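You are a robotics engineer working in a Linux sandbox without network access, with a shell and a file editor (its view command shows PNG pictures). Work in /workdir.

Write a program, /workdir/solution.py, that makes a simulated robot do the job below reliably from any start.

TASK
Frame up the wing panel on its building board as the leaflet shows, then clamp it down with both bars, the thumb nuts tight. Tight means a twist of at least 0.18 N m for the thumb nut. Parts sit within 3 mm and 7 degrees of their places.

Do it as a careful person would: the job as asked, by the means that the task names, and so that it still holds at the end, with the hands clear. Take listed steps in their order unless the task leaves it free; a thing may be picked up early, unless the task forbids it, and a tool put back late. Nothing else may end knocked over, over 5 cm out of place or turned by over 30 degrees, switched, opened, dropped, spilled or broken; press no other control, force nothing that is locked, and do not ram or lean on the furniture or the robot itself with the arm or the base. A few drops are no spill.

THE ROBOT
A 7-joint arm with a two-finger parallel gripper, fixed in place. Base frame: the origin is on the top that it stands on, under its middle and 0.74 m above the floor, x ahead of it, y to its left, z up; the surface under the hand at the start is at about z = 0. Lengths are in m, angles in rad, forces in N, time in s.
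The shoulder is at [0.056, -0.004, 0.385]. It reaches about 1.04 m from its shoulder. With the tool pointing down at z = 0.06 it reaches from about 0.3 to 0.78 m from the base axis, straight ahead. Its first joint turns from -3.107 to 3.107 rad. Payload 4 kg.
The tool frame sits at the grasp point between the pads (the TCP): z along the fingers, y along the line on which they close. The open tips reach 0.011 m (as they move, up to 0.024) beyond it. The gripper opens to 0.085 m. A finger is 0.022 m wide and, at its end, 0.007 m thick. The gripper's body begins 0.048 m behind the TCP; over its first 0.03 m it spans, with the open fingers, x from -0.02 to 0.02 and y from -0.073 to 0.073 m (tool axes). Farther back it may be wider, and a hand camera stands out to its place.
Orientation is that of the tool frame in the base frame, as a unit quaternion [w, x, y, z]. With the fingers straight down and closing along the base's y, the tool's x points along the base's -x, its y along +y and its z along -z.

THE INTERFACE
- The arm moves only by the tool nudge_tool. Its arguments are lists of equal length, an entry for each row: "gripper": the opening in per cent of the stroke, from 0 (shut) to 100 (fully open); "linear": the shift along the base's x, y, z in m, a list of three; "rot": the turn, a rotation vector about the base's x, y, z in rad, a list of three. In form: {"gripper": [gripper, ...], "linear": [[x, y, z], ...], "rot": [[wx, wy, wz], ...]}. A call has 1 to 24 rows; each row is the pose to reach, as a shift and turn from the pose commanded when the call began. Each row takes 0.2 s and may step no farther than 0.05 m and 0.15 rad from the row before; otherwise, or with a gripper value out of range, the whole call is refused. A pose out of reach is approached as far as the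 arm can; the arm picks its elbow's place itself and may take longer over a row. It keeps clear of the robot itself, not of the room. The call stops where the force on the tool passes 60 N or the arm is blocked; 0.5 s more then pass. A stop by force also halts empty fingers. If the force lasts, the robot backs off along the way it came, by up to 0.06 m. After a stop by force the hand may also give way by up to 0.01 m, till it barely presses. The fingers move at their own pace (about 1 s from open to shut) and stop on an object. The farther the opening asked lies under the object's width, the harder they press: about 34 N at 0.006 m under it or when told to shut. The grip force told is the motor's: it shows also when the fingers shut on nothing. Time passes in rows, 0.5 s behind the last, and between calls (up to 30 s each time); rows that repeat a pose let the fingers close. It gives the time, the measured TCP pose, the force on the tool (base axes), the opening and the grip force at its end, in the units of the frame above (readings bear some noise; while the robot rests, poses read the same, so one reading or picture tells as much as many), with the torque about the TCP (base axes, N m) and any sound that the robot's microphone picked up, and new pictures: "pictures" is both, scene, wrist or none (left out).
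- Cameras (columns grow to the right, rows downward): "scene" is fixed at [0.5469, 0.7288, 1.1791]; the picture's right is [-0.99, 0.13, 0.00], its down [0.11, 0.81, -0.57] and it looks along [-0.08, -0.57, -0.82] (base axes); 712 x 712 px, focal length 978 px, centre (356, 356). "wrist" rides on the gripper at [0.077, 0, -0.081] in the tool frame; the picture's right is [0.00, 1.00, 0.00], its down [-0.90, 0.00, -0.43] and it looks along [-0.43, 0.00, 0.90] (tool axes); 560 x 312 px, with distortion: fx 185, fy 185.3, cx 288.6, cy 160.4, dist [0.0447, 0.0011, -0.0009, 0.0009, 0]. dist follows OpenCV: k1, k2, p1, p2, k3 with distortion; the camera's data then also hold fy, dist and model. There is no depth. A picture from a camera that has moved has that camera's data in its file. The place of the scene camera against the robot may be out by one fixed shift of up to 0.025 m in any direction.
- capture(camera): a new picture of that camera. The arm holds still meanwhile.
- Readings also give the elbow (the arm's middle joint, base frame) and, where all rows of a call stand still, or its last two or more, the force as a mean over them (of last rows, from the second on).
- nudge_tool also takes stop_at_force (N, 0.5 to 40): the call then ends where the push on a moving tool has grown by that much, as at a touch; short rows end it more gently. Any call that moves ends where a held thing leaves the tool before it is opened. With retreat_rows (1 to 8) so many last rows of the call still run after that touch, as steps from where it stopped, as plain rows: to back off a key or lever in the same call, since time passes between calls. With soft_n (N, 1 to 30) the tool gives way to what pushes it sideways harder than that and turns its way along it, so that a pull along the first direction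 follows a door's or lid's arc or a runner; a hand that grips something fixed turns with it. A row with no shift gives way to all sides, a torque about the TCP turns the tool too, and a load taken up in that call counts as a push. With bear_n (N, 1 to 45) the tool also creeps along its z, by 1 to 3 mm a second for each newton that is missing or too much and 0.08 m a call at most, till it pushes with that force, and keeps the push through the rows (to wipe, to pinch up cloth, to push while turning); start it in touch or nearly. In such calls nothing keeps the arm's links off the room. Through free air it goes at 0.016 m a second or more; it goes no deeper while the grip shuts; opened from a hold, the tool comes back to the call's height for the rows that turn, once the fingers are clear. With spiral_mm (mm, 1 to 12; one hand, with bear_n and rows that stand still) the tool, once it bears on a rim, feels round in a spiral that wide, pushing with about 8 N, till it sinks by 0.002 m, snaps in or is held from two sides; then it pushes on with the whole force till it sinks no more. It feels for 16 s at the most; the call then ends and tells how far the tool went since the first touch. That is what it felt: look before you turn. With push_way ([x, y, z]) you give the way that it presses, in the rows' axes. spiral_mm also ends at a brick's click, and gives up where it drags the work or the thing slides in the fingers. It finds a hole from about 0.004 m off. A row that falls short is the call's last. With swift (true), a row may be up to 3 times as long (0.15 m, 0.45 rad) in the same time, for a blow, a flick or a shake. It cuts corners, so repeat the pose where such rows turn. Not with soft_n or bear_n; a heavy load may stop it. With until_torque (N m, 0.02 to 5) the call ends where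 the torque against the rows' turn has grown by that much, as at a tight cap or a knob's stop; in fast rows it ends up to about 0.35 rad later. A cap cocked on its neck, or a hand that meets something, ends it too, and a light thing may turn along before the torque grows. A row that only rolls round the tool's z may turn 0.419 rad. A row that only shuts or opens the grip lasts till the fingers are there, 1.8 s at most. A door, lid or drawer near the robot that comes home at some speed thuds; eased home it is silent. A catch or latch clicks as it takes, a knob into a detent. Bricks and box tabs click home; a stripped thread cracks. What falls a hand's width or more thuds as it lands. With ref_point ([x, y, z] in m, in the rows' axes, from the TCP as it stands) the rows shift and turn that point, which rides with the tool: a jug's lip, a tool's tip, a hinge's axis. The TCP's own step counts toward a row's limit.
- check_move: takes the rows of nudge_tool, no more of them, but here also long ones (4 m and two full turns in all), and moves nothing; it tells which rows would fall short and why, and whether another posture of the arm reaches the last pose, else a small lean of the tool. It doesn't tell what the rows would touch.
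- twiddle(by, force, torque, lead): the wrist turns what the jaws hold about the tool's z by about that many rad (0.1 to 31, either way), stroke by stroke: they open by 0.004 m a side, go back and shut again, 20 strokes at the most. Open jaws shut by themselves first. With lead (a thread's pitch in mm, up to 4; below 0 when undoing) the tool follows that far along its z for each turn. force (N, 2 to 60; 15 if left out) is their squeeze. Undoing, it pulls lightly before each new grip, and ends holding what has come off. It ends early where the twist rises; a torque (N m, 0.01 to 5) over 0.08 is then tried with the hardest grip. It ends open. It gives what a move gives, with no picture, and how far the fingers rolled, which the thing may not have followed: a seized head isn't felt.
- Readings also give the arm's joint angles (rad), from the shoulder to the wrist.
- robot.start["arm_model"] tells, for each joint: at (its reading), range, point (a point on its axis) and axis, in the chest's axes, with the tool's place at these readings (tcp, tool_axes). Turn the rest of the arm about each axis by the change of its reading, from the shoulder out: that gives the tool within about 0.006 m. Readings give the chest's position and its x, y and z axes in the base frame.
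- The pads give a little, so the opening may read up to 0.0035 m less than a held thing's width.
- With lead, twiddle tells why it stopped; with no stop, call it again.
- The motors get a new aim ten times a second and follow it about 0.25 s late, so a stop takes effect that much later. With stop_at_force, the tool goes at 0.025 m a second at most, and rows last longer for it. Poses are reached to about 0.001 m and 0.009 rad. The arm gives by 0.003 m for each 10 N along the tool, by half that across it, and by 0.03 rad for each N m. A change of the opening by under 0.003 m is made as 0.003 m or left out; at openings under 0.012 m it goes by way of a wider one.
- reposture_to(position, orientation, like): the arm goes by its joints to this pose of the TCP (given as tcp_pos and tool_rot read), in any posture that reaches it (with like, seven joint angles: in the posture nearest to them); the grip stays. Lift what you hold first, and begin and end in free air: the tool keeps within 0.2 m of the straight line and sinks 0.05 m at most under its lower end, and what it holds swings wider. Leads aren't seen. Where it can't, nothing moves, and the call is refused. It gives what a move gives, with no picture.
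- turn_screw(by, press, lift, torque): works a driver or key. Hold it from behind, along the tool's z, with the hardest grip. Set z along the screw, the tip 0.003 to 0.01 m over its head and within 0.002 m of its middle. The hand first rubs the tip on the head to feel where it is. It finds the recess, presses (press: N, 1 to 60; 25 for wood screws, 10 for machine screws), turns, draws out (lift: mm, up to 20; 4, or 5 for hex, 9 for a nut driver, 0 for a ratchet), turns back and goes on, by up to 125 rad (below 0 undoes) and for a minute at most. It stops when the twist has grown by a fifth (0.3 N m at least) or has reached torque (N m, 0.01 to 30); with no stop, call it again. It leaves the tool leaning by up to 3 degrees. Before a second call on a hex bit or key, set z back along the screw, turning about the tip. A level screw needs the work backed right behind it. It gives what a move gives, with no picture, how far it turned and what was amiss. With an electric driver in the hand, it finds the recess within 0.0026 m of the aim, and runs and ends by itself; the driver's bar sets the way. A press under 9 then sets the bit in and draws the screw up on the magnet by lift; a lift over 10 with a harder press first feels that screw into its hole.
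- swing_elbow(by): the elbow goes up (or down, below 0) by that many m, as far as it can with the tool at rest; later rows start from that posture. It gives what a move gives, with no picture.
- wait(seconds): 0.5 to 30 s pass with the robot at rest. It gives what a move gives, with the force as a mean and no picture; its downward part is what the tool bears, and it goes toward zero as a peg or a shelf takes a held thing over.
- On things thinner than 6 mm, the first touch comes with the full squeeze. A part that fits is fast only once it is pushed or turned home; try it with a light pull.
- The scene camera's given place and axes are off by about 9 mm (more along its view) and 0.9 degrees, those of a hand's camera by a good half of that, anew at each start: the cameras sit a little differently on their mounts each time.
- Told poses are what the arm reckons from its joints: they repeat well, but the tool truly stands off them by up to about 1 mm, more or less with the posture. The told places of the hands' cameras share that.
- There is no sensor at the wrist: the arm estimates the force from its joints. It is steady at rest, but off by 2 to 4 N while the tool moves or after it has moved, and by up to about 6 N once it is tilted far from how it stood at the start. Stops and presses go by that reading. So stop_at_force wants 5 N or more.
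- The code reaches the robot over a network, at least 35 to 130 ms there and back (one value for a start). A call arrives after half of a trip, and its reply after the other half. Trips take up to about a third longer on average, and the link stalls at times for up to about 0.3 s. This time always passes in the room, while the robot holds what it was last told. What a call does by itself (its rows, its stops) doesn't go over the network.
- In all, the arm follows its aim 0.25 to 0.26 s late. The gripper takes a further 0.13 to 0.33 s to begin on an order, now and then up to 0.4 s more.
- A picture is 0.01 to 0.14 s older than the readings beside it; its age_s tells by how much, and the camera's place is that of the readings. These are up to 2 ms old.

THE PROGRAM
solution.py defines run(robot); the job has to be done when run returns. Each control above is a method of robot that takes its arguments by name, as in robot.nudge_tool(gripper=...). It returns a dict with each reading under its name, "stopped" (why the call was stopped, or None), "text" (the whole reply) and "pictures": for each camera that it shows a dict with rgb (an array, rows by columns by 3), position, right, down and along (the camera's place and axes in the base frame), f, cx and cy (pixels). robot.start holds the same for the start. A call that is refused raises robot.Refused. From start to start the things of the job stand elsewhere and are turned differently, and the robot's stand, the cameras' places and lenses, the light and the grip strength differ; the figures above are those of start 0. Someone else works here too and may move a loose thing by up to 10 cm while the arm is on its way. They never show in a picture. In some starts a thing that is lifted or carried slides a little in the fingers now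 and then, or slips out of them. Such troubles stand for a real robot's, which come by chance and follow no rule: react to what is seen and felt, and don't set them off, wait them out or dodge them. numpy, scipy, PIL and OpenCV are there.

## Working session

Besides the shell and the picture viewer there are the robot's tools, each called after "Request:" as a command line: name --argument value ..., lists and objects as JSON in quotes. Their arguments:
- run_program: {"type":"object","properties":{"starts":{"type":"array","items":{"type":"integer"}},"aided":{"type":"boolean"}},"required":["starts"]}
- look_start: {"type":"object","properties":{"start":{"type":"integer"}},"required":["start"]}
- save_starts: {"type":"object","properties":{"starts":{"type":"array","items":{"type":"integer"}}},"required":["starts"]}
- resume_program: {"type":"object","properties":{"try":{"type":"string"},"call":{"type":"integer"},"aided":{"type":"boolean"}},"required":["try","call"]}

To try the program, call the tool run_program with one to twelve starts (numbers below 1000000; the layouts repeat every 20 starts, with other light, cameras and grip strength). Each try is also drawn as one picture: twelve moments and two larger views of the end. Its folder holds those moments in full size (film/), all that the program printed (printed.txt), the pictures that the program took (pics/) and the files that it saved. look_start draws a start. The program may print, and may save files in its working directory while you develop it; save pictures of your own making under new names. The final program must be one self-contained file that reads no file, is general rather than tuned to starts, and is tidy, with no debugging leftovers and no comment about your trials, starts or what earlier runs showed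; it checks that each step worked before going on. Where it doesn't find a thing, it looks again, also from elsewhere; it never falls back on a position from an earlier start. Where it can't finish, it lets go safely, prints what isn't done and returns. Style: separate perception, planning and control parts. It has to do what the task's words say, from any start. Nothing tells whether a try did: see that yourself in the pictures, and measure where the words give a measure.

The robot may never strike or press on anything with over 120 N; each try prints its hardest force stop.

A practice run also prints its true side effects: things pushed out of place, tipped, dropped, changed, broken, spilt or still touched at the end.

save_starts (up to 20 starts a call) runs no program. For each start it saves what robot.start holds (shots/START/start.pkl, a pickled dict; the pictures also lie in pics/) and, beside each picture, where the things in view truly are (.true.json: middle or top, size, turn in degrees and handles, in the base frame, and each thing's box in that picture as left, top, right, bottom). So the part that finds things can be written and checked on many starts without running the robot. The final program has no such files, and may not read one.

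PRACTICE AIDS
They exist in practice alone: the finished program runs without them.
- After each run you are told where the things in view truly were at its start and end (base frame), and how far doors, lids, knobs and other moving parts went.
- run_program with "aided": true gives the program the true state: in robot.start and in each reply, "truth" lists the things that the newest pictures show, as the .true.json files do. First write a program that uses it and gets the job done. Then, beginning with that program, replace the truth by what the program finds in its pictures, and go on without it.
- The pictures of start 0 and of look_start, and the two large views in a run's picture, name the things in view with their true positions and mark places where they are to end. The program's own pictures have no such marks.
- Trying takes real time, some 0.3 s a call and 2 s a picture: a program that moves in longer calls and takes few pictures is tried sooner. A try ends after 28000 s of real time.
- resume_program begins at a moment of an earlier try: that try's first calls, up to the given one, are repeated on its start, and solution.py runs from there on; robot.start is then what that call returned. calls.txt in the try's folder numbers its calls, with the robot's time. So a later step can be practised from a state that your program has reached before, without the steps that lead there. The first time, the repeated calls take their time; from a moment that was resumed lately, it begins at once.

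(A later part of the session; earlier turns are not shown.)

View /workdir/v/m1.png

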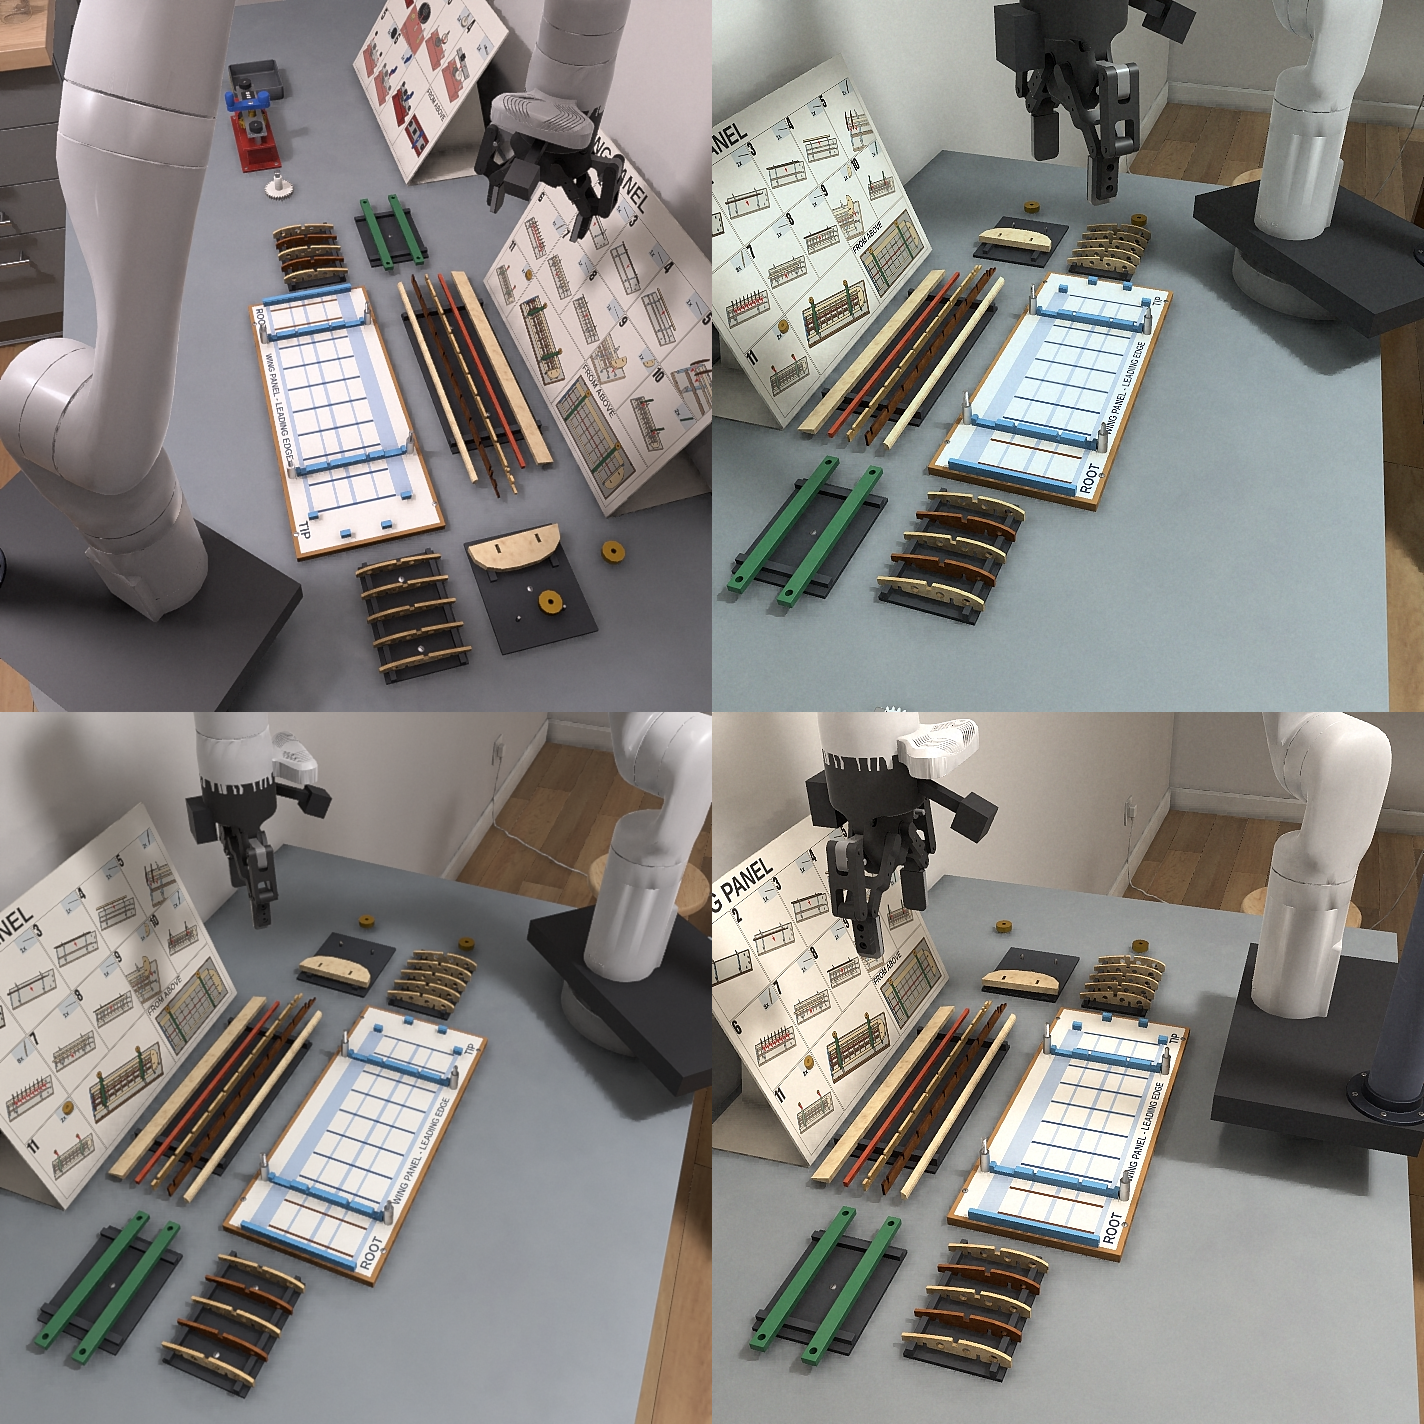

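View /workdir/v/m2.png

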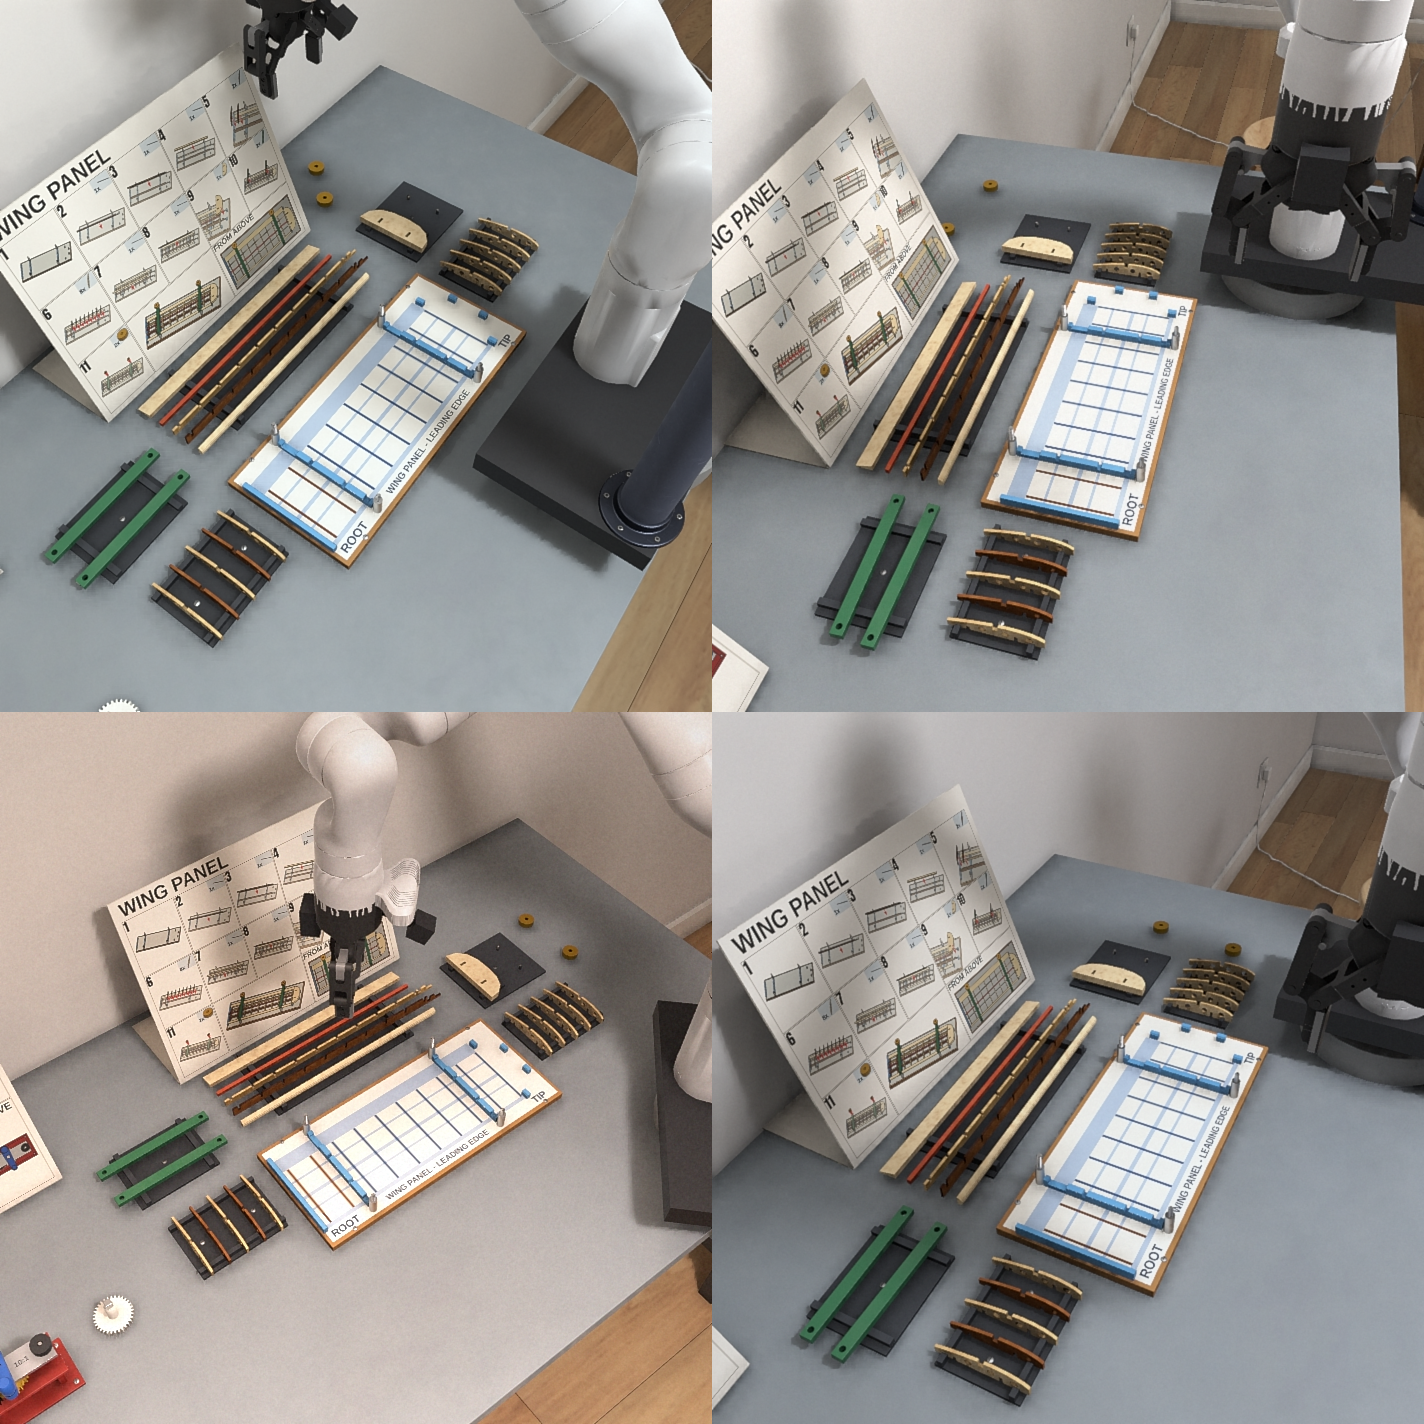

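View /workdir/v/m3.png

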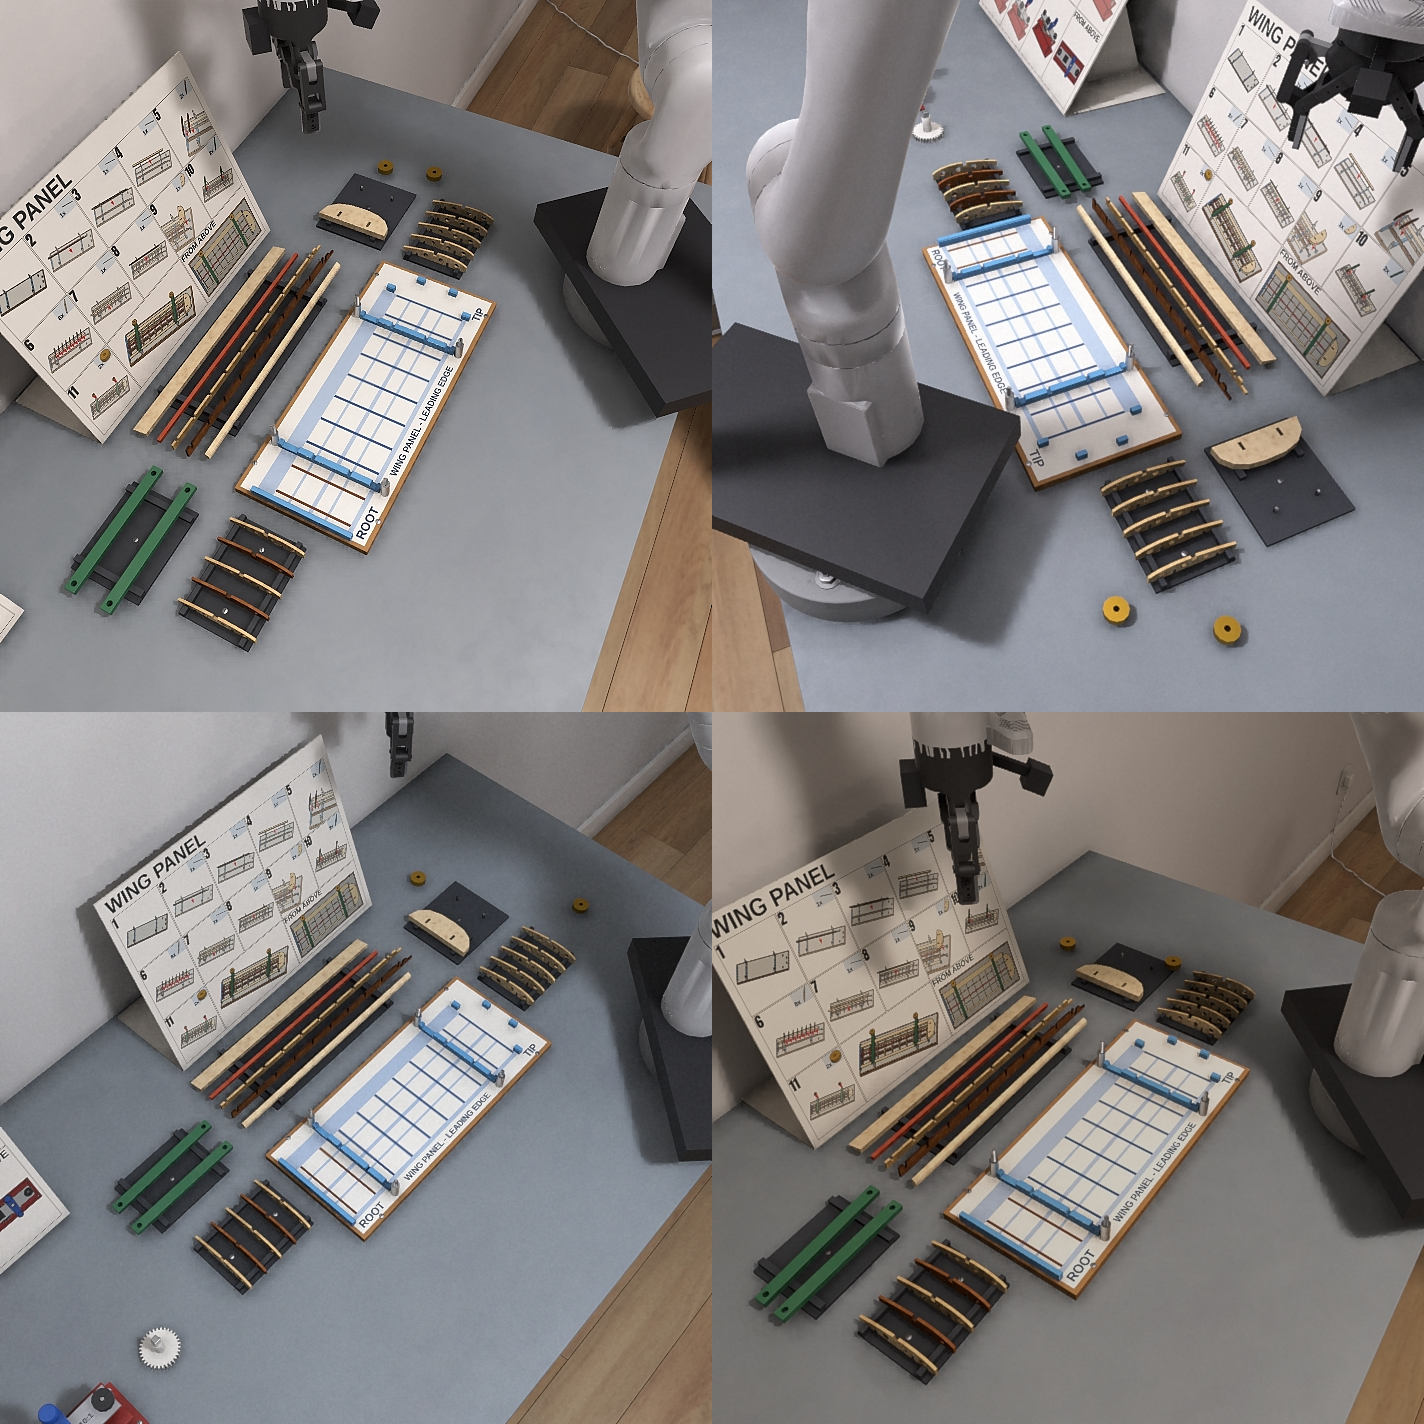

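View /workdir/v/m4.png

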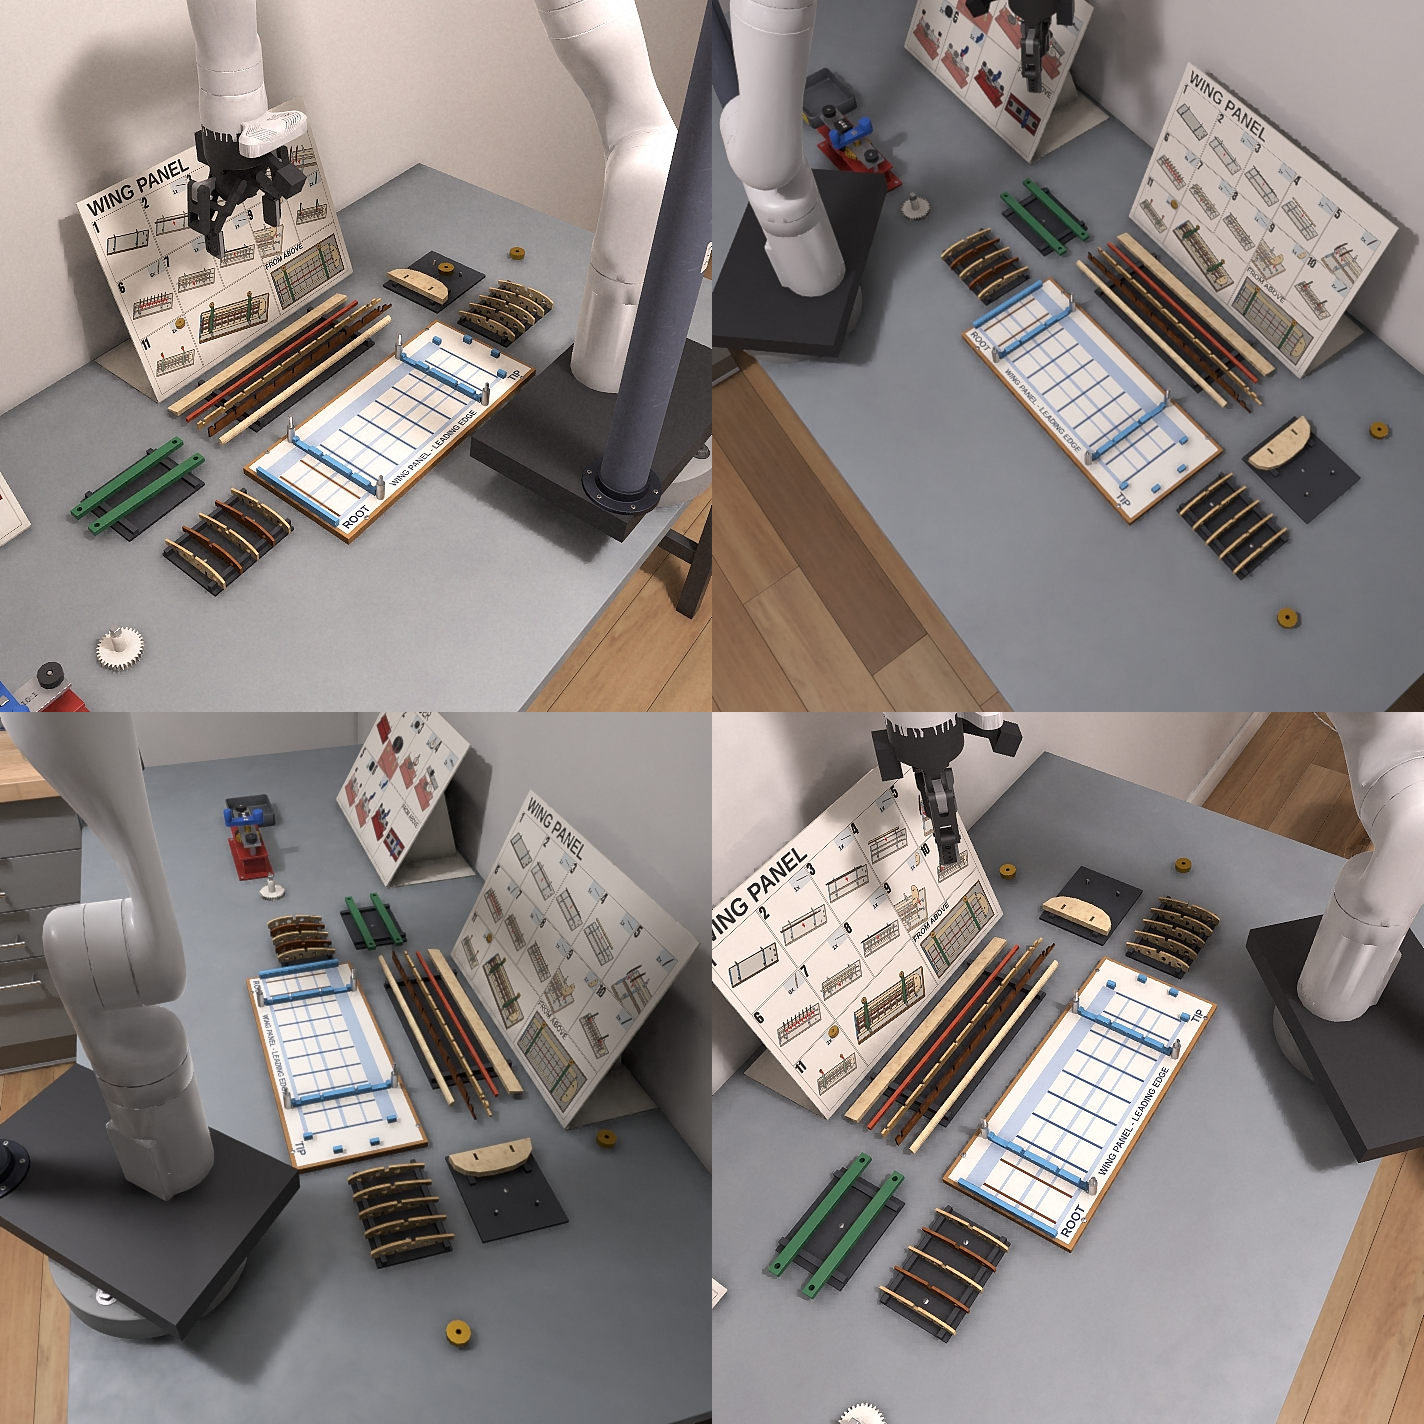

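```bash
cd /workdir && python3 -c "
import json, numpy as np
for i in range(20):
    T=json.load(open(f'shots/{i}/pics/000_scene.true.json'))['things']
    names=[t['name'] for t in T]
    ms=[t for t in T if t['name']=='main spar']
    if not ms: print(i,names); continue
    m=ms[0]; a=np.radians(m['yaw']); R=np.array([[np.cos(a),np.sin(a)],[-np.sin(a),np.cos(a)]])
    print(i,m['centre'],m['yaw'], len(T), ' '.join('%s(%.0f,%.0f)'%(t['name'][:1]+t['name'].split()[-1][:1],*(1000*R@(np.array(t['centre'][:2])-m['centre'][:2]))) for t in T))
"
```

```text
0 [0.501, -0.114, 0.02] -135.0 16 ls(-16,-23) ms(0,0) rs(-1,22) ts(-16,45) ts(-16,74) rr(-321,-143) rr(-267,-143) wr(-348,-143) wr(-294,-143) wr(-240,-143) wr(247,-143) wr(274,-143) wr(301,-143) wr(329,-142) wr(356,-142) wb(266,-3)
1 [0.501, -0.114, 0.02] -135.0 16 ls(-16,-23) ms(0,0) rs(-1,22) ts(-16,45) ts(-16,74) rr(-321,-143) rr(-267,-143) wr(-348,-143) wr(-294,-143) wr(-240,-143) wr(247,-143) wr(274,-143) wr(301,-143) wr(329,-142) wr(356,-142) wb(266,-3)
2 [0.572, -0.043, 0.02] -135.0 16 ls(-16,-23) ms(0,0) rs(7,23) ts(-16,44) ts(-16,74) rr(-321,-143) rr(-267,-143) wr(-348,-143) wr(-294,-143) wr(-240,-143) wr(248,-142) wr(275,-142) wr(302,-142) wr(330,-143) wr(356,-143) wb(258,-2)
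3 [0.435, 0.174, 0.02] -90.0 16 ls(-16,-23) ms(0,0) rs(0,22) ts(-16,44) ts(-16,74) rr(-321,-143) rr(-267,-143) wr(-348,-143) wr(-294,-143) wr(-240,-143) wr(248,-143) wr(275,-143) wr(302,-143) wr(329,-143) wr(356,-143) wb(276,-4)
4 [0.501, -0.114, 0.02] -135.0 16 ls(-10,-23) ms(0,0) rs(-1,22) ts(-16,45) ts(-16,74) rr(-321,-143) rr(-267,-143) wr(-348,-143) wr(-294,-143) wr(-240,-143) wr(247,-143) wr(274,-143) wr(301,-143) wr(329,-142) wr(356,-142) wb(265,-2)
5 [0.537, -0.078, 0.02] -135.0 16 ls(-16,-23) ms(0,0) rs(1,22) ts(-16,44) ts(-16,74) rr(-321,-143) rr(-267,-142) wr(-348,-143) wr(-293,-142) wr(-239,-143) wr(249,-143) wr(276,-143) wr(303,-143) wr(330,-143) wr(356,-143) wb(284,-3)
6 [0.572, -0.043, 0.02] -135.0 16 ls(-16,-23) ms(0,0) rs(-0,23) ts(-16,44) ts(-16,74) rr(-321,-143) rr(-267,-143) wr(-348,-143) wr(-294,-143) wr(-240,-143) wr(247,-143) wr(275,-142) wr(302,-142) wr(329,-142) wr(356,-143) wb(266,-3)
7 [0.435, 0.174, 0.02] -90.0 16 ls(-16,-23) ms(0,0) rs(0,22) ts(-16,44) ts(-16,74) rr(-321,-143) rr(-267,-143) wr(-348,-143) wr(-294,-143) wr(-240,-143) wr(248,-143) wr(275,-143) wr(302,-143) wr(329,-143) wr(356,-143) wb(257,-4)
8 [0.435, 0.174, 0.02] -90.0 16 ls(-16,-23) ms(0,0) rs(0,22) ts(-16,44) ts(-16,74) rr(-321,-143) rr(-267,-143) wr(-348,-143) wr(-294,-143) wr(-240,-143) wr(248,-143) wr(275,-143) wr(302,-143) wr(329,-143) wr(356,-143) wb(267,-3)
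9 [0.324, -0.385, 0.02] 180.0 16 ls(-16,-23) ms(0,0) rs(-0,22) ts(-16,44) ts(-16,74) rr(-321,-142) rr(-267,-143) wr(-348,-142) wr(-294,-142) wr(-240,-143) wr(248,-143) wr(275,-143) wr(302,-143) wr(329,-143) wr(356,-143) wb(268,-3)
10 [0.572, -0.043, 0.02] -135.0 16 ls(-16,-23) ms(0,0) rs(-0,23) ts(-16,44) ts(-16,74) rr(-321,-143) rr(-267,-143) wr(-348,-143) wr(-294,-143) wr(-240,-143) wr(247,-143) wr(275,-142) wr(302,-142) wr(329,-142) wr(356,-143) wb(266,-3)
11 [0.324, -0.385, 0.02] 180.0 16 ls(-16,-23) ms(0,0) rs(-0,22) ts(-16,44) ts(-16,74) rr(-321,-142) rr(-267,-143) wr(-348,-142) wr(-294,-142) wr(-240,-143) wr(248,-143) wr(275,-143) wr(302,-143) wr(329,-143) wr(356,-143) wb(264,-4)
12 [0.537, -0.078, 0.02] -135.0 16 ls(-7,-23) ms(0,0) rs(1,22) ts(-16,44) ts(-15,74) rr(-320,-142) rr(-267,-142) wr(-348,-143) wr(-293,-142) wr(-239,-143) wr(249,-143) wr(276,-143) wr(303,-143) wr(330,-143) wr(356,-143) wb(267,-3)
13 [0.431, -0.184, 0.02] -135.0 16 ls(-16,-23) ms(0,0) rs(1,22) ts(-16,44) ts(-16,74) rr(-320,-142) rr(-266,-143) wr(-348,-143) wr(-293,-142) wr(-239,-143) wr(249,-143) wr(276,-143) wr(303,-143) wr(330,-143) wr(356,-143) wb(267,-3)
14 [0.572, -0.043, 0.02] -135.0 16 ls(-16,-23) ms(0,0) rs(-0,23) ts(-16,44) ts(-16,74) rr(-321,-143) rr(-267,-143) wr(-348,-143) wr(-294,-143) wr(-240,-143) wr(247,-143) wr(275,-142) wr(302,-142) wr(329,-142) wr(356,-143) wb(266,-3)
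15 [0.501, -0.114, 0.02] -135.0 16 ls(-16,-23) ms(0,0) rs(-1,22) ts(-16,45) ts(-16,74) rr(-321,-143) rr(-267,-143) wr(-348,-143) wr(-294,-143) wr(-240,-143) wr(247,-143) wr(274,-143) wr(301,-143) wr(329,-142) wr(356,-142) wb(266,-3)
16 [0.435, 0.174, 0.02] -90.0 16 ls(-16,-23) ms(0,0) rs(0,22) ts(-16,44) ts(-16,74) rr(-321,-143) rr(-267,-143) wr(-348,-143) wr(-294,-143) wr(-240,-143) wr(248,-143) wr(275,-143) wr(302,-143) wr(329,-143) wr(356,-143) wb(267,-3)
17 [0.609, 0.007, 0.02] -45.0 16 ls(-16,-23) ms(0,0) rs(0,21) ts(-16,44) ts(-16,74) rr(-321,-143) rr(-267,-144) wr(-348,-143) wr(-293,-144) wr(-240,-144) wr(248,-144) wr(275,-144) wr(303,-143) wr(330,-143) wr(356,-143) wb(267,-4)
18 [0.501, -0.114, 0.02] -135.0 16 ls(-16,-23) ms(0,0) rs(-1,22) ts(-16,45) ts(-16,74) rr(-321,-143) rr(-267,-143) wr(-348,-143) wr(-294,-143) wr(-240,-143) wr(247,-143) wr(274,-143) wr(301,-143) wr(329,-142) wr(356,-142) wb(266,-3)
19 [0.501, -0.114, 0.02] -135.0 16 ls(-16,-23) ms(0,0) rs(-1,22) ts(-16,45) ts(-16,74) rr(-321,-143) rr(-267,-143) wr(-348,-143) wr(-294,-143) wr(-240,-143) wr(247,-143) wr(274,-143) wr(301,-143) wr(329,-142) wr(356,-142) wb(266,-3)
```

```bash
cd /workdir && ls -R runs | head; python3 -c "
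import cv2, numpy as np
im=cv2.imread('shots/3/pics/000_scene.png')
im=cv2.imread('shots/11/pics/000_scene.png')
c=im[60:470,0:340]
cv2.imwrite('v/a.png',cv2.resize(c,None,fx=3.6,fy=3.6,interpolation=cv2.INTER_CUBIC))
"
```

```text
runs:
002_start1

runs/002_start1:
pics

runs/002_start1/pics:
000_scene.json
000_scene.png
000_wrist.json
```

View /workdir/v/a.png

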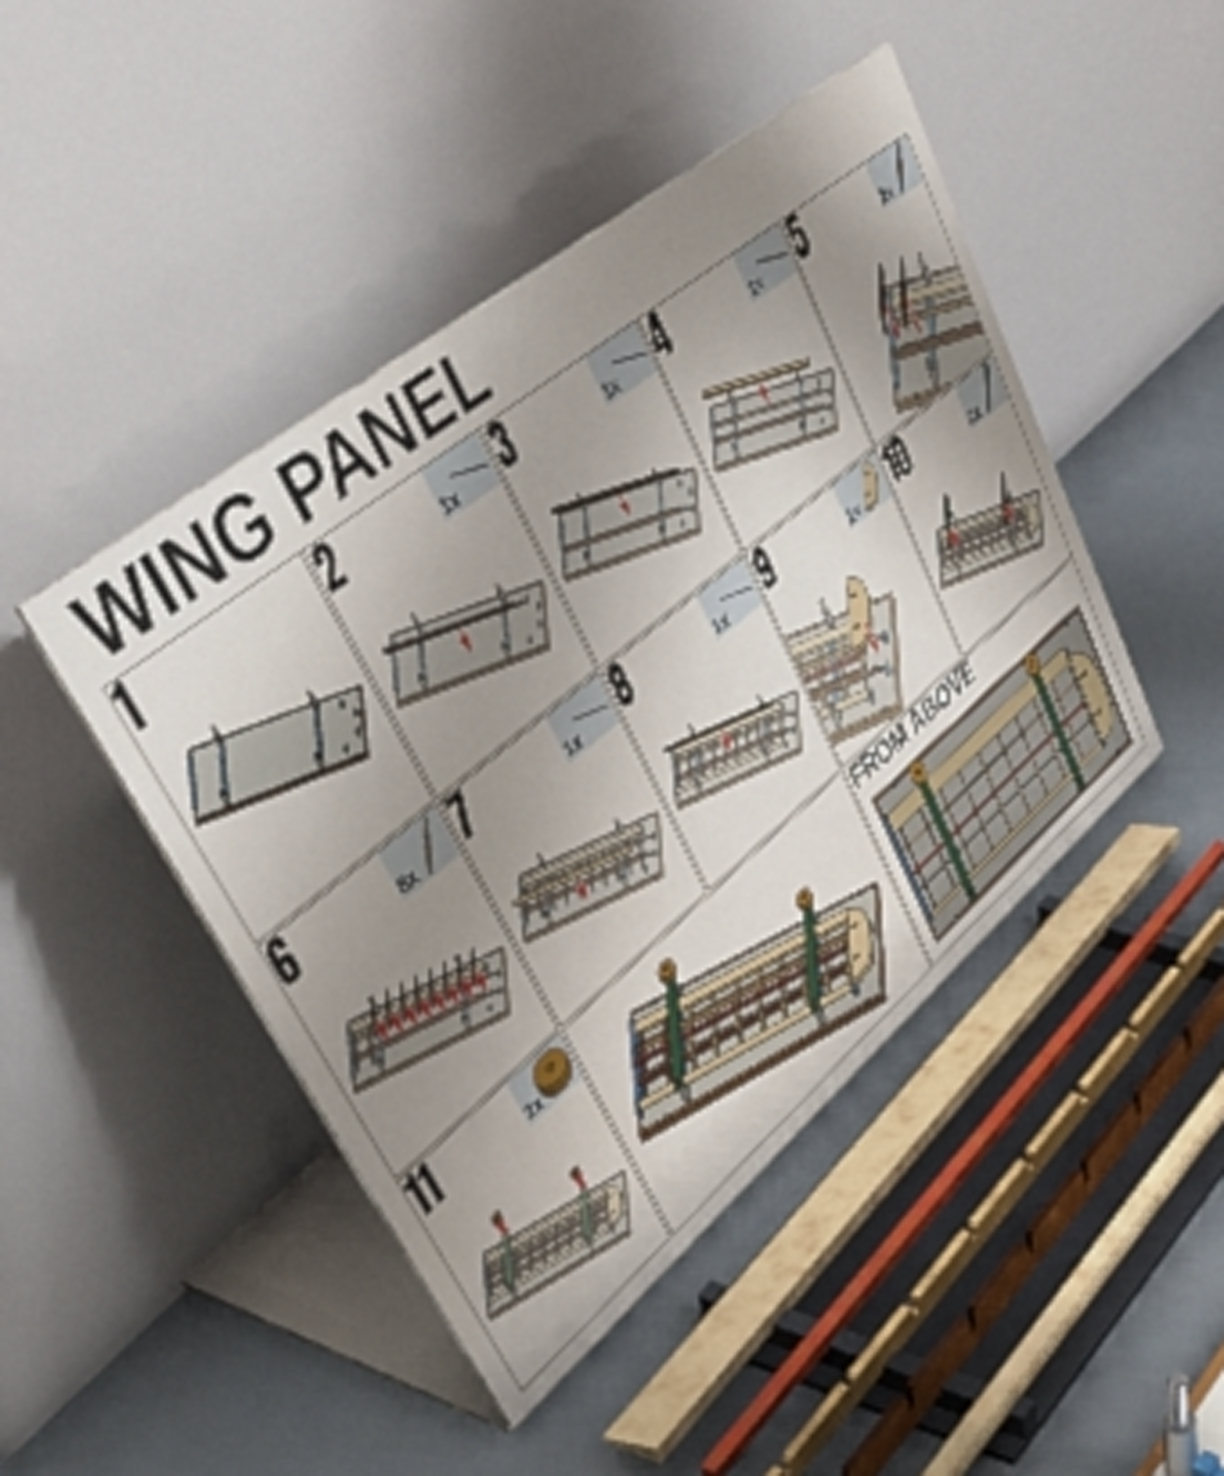

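View /workdir/runs/002_start1/pics/000_scene.png

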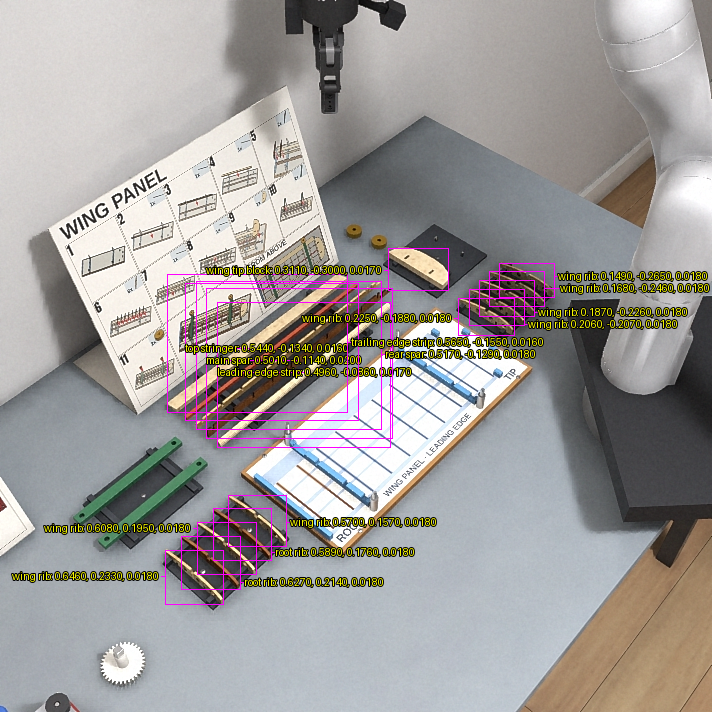

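```bash
cd /workdir && cat > tri.py <<'E'
import json, numpy as np, pickle
def W(i):
    T=json.load(open(f'shots/{i}/pics/000_scene.true.json'))['things']
    m=[t for t in T if t['name']=='main spar'][0]; a=np.radians(m['yaw'])
    R=np.array([[np.cos(a),-np.sin(a),0],[np.sin(a),np.cos(a),0],[0,0,1]])
    return R,np.array([*m['centre'][:2],0])
def ray(i,px):
    c=json.load(open(f'shots/{i}/pics/000_scene.json'))
    d=np.array(c['along'])+np.array(c['right'])*(px[0]-c['cx'])/c['f']+np.array(c['down'])*(px[1]-c['cy'])/c['f']
    R,t=W(i)
    return R.T@(np.array(c['position'])-t), R.T@d/np.linalg.norm(d)
def tri(obs):
    A=np.zeros((3,3));b=np.zeros(3)
    for i,px in obs:
        o,d=ray(i,px);P=np.eye(3)-np.outer(d,d);A+=P;b+=P@o
    return np.linalg.solve(A,b)
def pl(i,px,z=0):
    o,d=ray(i,px);return o+d*(z-o[2])/d[2]
if __name__=='__main__':
    np.set_printoptions(precision=3,suppress=True)
    print('TL',tri([(0,(71,251)),(17,(1187-712,62)),(18,(530,791-712)),(11,(717-712,939-712))]))
    print('TR',tri([(0,(286,78)),(17,(1398-712,233)),(18,(699,937-712)),(11,(959-712,785-712))]))
    print('BL',tri([(0,(168,415)),(17,(1129-712,217)),(18,(449,967-712)),(11,(855-712,1168-712))]))
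    print('BR',tri([(0,(344,242)),(17,(1302-712,378)),(18,(565,1130-712)),(11,(1035-712,979-712))]))
    for px in [(276,477),(381,549),(545,345),(446,290)]: print(pl(0,px,0.012))
    for i in range(20):
        R,t=W(i); s=pickle.load(open(f'shots/{i}/start.pkl','rb'))
        print(i,'base',R.T@(-t),'tcp',R.T@(np.array(s['tcp_pos'])-t), s['joint angles'])
E
python3 tri.py
```

```text
TL [-0.185  0.229  0.27 ]
TR [0.238 0.214 0.276]
BL [-0.187  0.129 -0.029]
BR [ 0.234  0.116 -0.012]
[-0.2   -0.102  0.012]
[-0.198 -0.275  0.012]
[ 0.207 -0.276  0.012]
[ 0.205 -0.102  0.012]
0 base [ 0.274 -0.435  0.   ] tcp [ 0.251 -0.005  0.313] [-0.782, 0.291, 0.075, 1.834, -0.026, 1.018, -2.274]
1 base [ 0.274 -0.435  0.   ] tcp [0.153 0.095 0.36 ] [-0.408, 0.482, 0.356, 1.398, -0.171, 1.29, -2.368]
2 base [ 0.374 -0.435  0.   ] tcp [0.095 0.032 0.308] [0.253, 0.607, 0.878, 1.539, -0.485, 1.225, -2.438]
3 base [ 0.174 -0.435  0.   ] tcp [-0.033 -0.011  0.324] [0.112, 0.403, -0.562, 1.703, 0.236, 1.103, 2.396]
4 base [ 0.274 -0.435  0.   ] tcp [0.02  0.062 0.306] [0.072, 0.6, 0.71, 1.484, -0.407, 1.206, -2.443]
5 base [ 0.325 -0.435  0.   ] tcp [-0.174 -0.219  0.351] [0.026, 0.555, -0.658, 1.408, 0.342, 1.293, 2.436]
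6 base [ 0.374 -0.435  0.   ] tcp [0.053 0.004 0.265] [0.309, 0.639, 0.785, 1.613, -0.496, 1.098, -2.532]
7 base [ 0.174 -0.435  0.   ] tcp [-0.154 -0.03   0.316] [0.653, 0.482, -0.159, 1.534, 0.082, 1.133, 2.314]
8 base [ 0.174 -0.435  0.   ] tcp [0.214 0.139 0.259] [0.387, 0.721, 0.813, 1.504, -0.552, 1.155, -2.616]
9 base [ 0.324 -0.385  0.   ] tcp [-0.135 -0.359  0.359] [-0.915, 0.695, -1.461, 1.679, 0.7, 1.417, 2.499]
10 base [ 0.374 -0.435  0.   ] tcp [-0.062 -0.11   0.304] [-0.426, 0.742, -1.058, 1.506, 0.66, 1.281, 2.431]
11 base [ 0.324 -0.385  0.   ] tcp [-0.173 -0.391  0.355] [-0.744, 0.754, -1.4, 1.567, 0.747, 1.457, 2.438]
12 base [ 0.325 -0.435  0.   ] tcp [0.174 0.023 0.29 ] [-0.229, 0.419, 0.426, 1.756, -0.201, 1.011, -2.414]
13 base [ 0.175 -0.435  0.   ] tcp [0.174 0.077 0.333] [-0.831, 0.445, 0.068, 1.525, -0.031, 1.173, -2.236]
14 base [ 0.374 -0.435  0.   ] tcp [0.24  0.091 0.339] [-0.368, 0.497, 0.372, 1.445, -0.187, 1.234, -2.381]
15 base [ 0.274 -0.435  0.   ] tcp [0.002 0.036 0.309] [0.234, 0.607, 0.876, 1.538, -0.483, 1.225, -2.423]
16 base [ 0.174 -0.435  0.   ] tcp [-0.105 -0.007  0.295] [0.49, 0.482, -0.23, 1.618, 0.122, 1.058, 2.388]
17 base [-0.426 -0.436  0.   ] tcp [-0.332  0.017  0.318] [0.485, 0.351, -0.232, 1.74, 0.093, 1.061, 2.395]
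18 base [ 0.274 -0.435  0.   ] tcp [-0.185 -0.404  0.358] [0.754, 0.305, -0.077, 1.653, 0.024, 1.183, 2.306]
19 base [ 0.274 -0.435  0.   ] tcp [0.063 0.066 0.295] [-0.108, 0.552, 0.52, 1.545, -0.293, 1.122, -2.45]
```

```bash
mkdir -p /workdir/dev && cd /workdir && cat > dev/base.py <<'E'
import numpy as np, pickle, os, time
from scipy.spatial.transform import Rotation as Rot
np.set_printoptions(precision=4,suppress=True,linewidth=160)
def q2R(q): return Rot.from_quat([q[1],q[2],q[3],q[0]]).as_matrix()
def rv(v): return Rot.from_rotvec(v).as_matrix()
def Rz(a): return rv([0,0,a])
class Arm:
    def __init__(s,robot):
        s.r=robot; s.last=robot.start; s.g=100.; s.shots=[]
    @property
    def p(s): return np.array(s.last['tcp_pos'],float)
    @property
    def R(s): return q2R(s.last['tool_rot'])
    def go(s,p,R=None,g=None,step=0.04,rstep=0.12,hold=0,**kw):
        if g is not None: s.g=g
        if R is None: R=s.R
        while True:
            d=np.array(p)-s.p; w=Rot.from_matrix(R@s.R.T).as_rotvec()
            n=max(1,int(np.ceil(max(np.linalg.norm(d)/step,np.linalg.norm(w)/rstep))))
            m=min(n,24-hold)
            f=[(i+1)/n for i in range(m)]+[m/n]*hold
            s.last=s.r.nudge_tool(gripper=[s.g]*len(f),linear=[(d*k).tolist() for k in f],rot=[(w*k).tolist() for k in f],**kw)
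            if s.last['stopped']: print('stopped',s.last['stopped']); return False
            if m==n: return True
    def shot(s,tag,cam='wrist'):
        r=s.r.capture(camera=cam)
        s.shots.append(dict(tag=tag,cam=cam,pic=r['pictures'][cam],p=s.p,R=s.R,width=s.last['width'],q=s.last['joint angles'],truth=r.get('truth')))
        return r
    def save(s): pickle.dump(s.shots,open('shots.pkl','wb'))
def frame(robot):
    T=robot.start['truth']
    T=T['things'] if isinstance(T,dict) else T
    m=[t for t in T if t['name']=='main spar'][0]
    return Rz(np.radians(m['yaw'])),np.array([*m['centre'][:2],0])
DOWN=np.array([[-1,0,0],[0,1,0],[0,0,-1.]])
CAM=np.array([0.077,0,-0.081])
def toolR(az,pitch=0):
    """az: direction (in W) in which the camera looks; pitch: tool tilted that way"""
    return Rz(az)@rv([0,-pitch,0])@DOWN
E
cat > dev/e1.py <<'E'
def run(robot):
    print(os.getcwd(), os.listdir('.'), dir(robot)); print(robot.start['truth'])
    RW,tW=frame(robot); a=Arm(robot)
    def go(p,R,**k): return a.go(RW@np.array(p)+tW,RW@R,**k)
    def cam(c,R,tag):
        go(np.array(c)-R@CAM,R); r=a.shot(tag); print(tag,RW.T@(a.p-tW),a.last['joint angles']); return r
    go([0,-0.1,0.3],toolR(np.pi/2))
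    r=cam([0,-0.25,0.3],toolR(np.pi/2),'over'); print(r['text'], r.keys()); print(a.last['text'])
    n=np.array([0,-0.94,0.342]); up=np.array([0,0.342,0.94])
    R=toolR(np.pi/2,np.radians(45))
    cam(np.array([0.025,0.125,0])+up*0.17+n*0.25,R,'leaf')
    for h in (0.19,0.11,0.06):
        for u in (-0.13,-0.055,0.025,0.1,0.18)[::(-1 if h==0.11 else 1)]:
            cam(np.array([u,0.125,0])+up*h+n*0.14,R,'leaf_%g_%g'%(h,u))
    go([0,-0.1,0.2],toolR(np.pi/2))
    a.save()
E
cat dev/base.py dev/e1.py > solution.py
```

```text
(no output)
```

Request:
run_program --starts '[7]' --aided true

```text
start 7: the program ran to its end; ended at 28 s after 36 calls; force stops 0; side effects: none; picture: runs/003_start7/film.png
truly, at the start (base frame, m): leading edge strip middle [0.412, 0.19, 0.017], turned -90.0 degrees; main spar middle [0.435, 0.174, 0.02], turned -90.0 degrees; rear spar middle [0.457, 0.174, 0.018], turned -90.0 degrees; top stringer middle [0.479, 0.19, 0.016], turned -90.0 degrees; trailing edge strip middle [0.509, 0.19, 0.016], turned -90.0 degrees; root rib middle [0.292, 0.495, 0.018], turned -90.0 degrees; root rib middle [0.292, 0.441, 0.018], turned -90.0 degrees; wing rib middle [0.292, 0.522, 0.018], turned -90.0 degrees; wing rib middle [0.292, 0.468, 0.018], turned -90.0 degrees; wing rib middle [0.292, 0.414, 0.018], turned -90.0 degrees; wing rib middle [0.292, -0.074, 0.018], turned -90.0 degrees; wing rib middle [0.292, -0.101, 0.018], turned -90.0 degrees; wing rib middle [0.292, -0.128, 0.018], turned -90.0 degrees; wing rib middle [0.292, -0.155, 0.018], turned -90.0 degrees; wing rib middle [0.292, -0.182, 0.018], turned -90.0 degrees; wing tip block middle [0.431, -0.083, 0.017], turned -87.0 degrees
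truly, at the end (base frame, m): leading edge strip middle [0.412, 0.19, 0.017], turned -90.0 degrees; main spar middle [0.435, 0.174, 0.02], turned -90.0 degrees; rear spar middle [0.457, 0.174, 0.018], turned -90.0 degrees; top stringer middle [0.479, 0.19, 0.016], turned -90.0 degrees; trailing edge strip middle [0.509, 0.19, 0.016], turned -90.0 degrees; root rib middle [0.292, 0.495, 0.018], turned -90.0 degrees; root rib middle [0.292, 0.441, 0.018], turned -90.0 degrees; wing rib middle [0.292, 0.522, 0.018], turned -90.0 degrees; wing rib middle [0.292, 0.468, 0.018], turned -90.0 degrees; wing rib middle [0.292, 0.414, 0.018], turned -90.0 degrees; wing rib middle [0.292, -0.074, 0.018], turned -90.0 degrees; wing rib middle [0.292, -0.101, 0.018], turned -90.0 degrees; wing rib middle [0.292, -0.128, 0.018], turned -90.0 degrees; wing rib middle [0.292, -0.155, 0.018], turned -90.0 degrees; wing rib middle [0.292, -0.182, 0.018], turned -90.0 degrees; wing tip block middle [0.431, -0.083, 0.017], turned -87.0 degrees
[0.003, 0.102, 0.019], 'yaw': -90.0, 'tilt': 0, 'foot_top_z': [0.008, 0.027]}, {'name': 'wing rib', 'centre': [0.292, -0.155, 0.018], 'size': [0.003, 0.102, 0.019], 'yaw': -90.0, 'tilt': 0, 'foot_top_z': [0.008, 0.027]}, {'name': 'wing rib', 'centre': [0.292, -0.182, 0.018], 'size': [0.003, 0.102, 0.019], 'yaw': -90.0, 'tilt': 0, 'foot_top_z': [0.008, 0.027]}, {'name': 'wing tip block', 'centre': [0.431, -0.083, 0.017], 'size': [0.037, 0.112, 0.01], 'yaw': -87.0, 'tilt': 0, 'foot_top_z': [0.012, 0.022]}]
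over [-0.0006 -0.173   0.2186] [0.534, 0.25, -0.209, 2.33, 0.099, 0.574, 2.321]
taken dict_keys(['stopped', 'text', 'taken', 'truth', 'pictures'])
time_s: 2.9
tcp_pos: [0.262, 0.1746, 0.2186]
tool_rot: [-0.001, 0.0, 1.0, -0.002]
force: [1.6, 0.0, 0.4]
torque: [0.16, 0.11, 0.07]
width: 0.0852
grasp_force: 0.1
joint angles: [0.534, 0.25, -0.209, 2.33, 0.099, 0.574, 2.321]
elbow: [0.1512, 0.0481, 0.7931]
joints allow a turn about the tool's z of: [6.283, -2.269]
chest position: [0.0, 0.0, 0.3847]
chest axes: [[1.0, 0.0, 0.0], [0.0, 1.0, 0.0], [0.0, 0.0, 1.0]]
leaf [0.0249 0.0606 0.243 ] [1.429, 0.737, 1.225, 2.456, 0.663, -0.478, 1.843]
leaf_0.19_-0.13 [-0.1294  0.17    0.2239] [1.246, 0.824, 0.77, 1.871, 0.693, 0.026, 1.621]
leaf_0.19_-0.055 [-0.0557  0.1692  0.2235] [1.222, 0.824, 0.922, 2.042, 0.723, -0.218, 1.669]
leaf_0.19_0.025 [0.0258 0.1705 0.2234] [1.101, 0.817, 1.007, 2.171, 0.724, -0.442, 1.808]
leaf_0.19_0.1 [0.0998 0.1704 0.2247] [0.934, 0.805, 1.047, 2.241, 0.792, -0.611, 1.904]
leaf_0.19_0.18 [0.1799 0.1701 0.2232] [0.709, 0.824, 1.082, 2.276, 0.878, -0.822, 2.016]
leaf_0.11_0.18 [0.1797 0.1423 0.148 ] [0.663, 1.059, 0.998, 2.375, 0.628, -1.059, 2.149]
leaf_0.11_0.1 [0.1014 0.1437 0.1489] [0.902, 1.038, 0.97, 2.342, 0.515, -0.859, 2.033]
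leaf_0.11_0.025 [0.0246 0.1421 0.1485] [1.1, 1.021, 0.93, 2.262, 0.422, -0.635, 1.948]
leaf_0.11_-0.055 [-0.0542  0.1428  0.1481] [1.25, 1.019, 0.89, 2.124, 0.363, -0.391, 1.869]
leaf_0.11_-0.13 [-0.1308  0.1422  0.1491] [1.339, 1.025, 0.84, 1.955, 0.333, -0.164, 1.805]
leaf_0.06_-0.13 [-0.1306  0.1265  0.1013] [1.374, 1.154, 0.843, 1.979, 0.265, -0.26, 1.752]
leaf_0.06_-0.055 [-0.0547  0.125   0.1015] [1.293, 1.166, 0.885, 2.149, 0.278, -0.487, 1.812]
leaf_0.06_0.025 [0.0245 0.1254 0.1021] [1.14, 1.201, 0.93, 2.292, 0.337, -0.771, 1.885]
leaf_0.06_0.1 [0.1001 0.1254 0.1006] [0.935, 1.244, 0.969, 2.377, 0.412, -1.028, 1.969]
leaf_0.06_0.18 [0.1801 0.1258 0.1018] [0.689, 1.29, 1.018, 2.41, 0.511, -1.265, 2.082]
```

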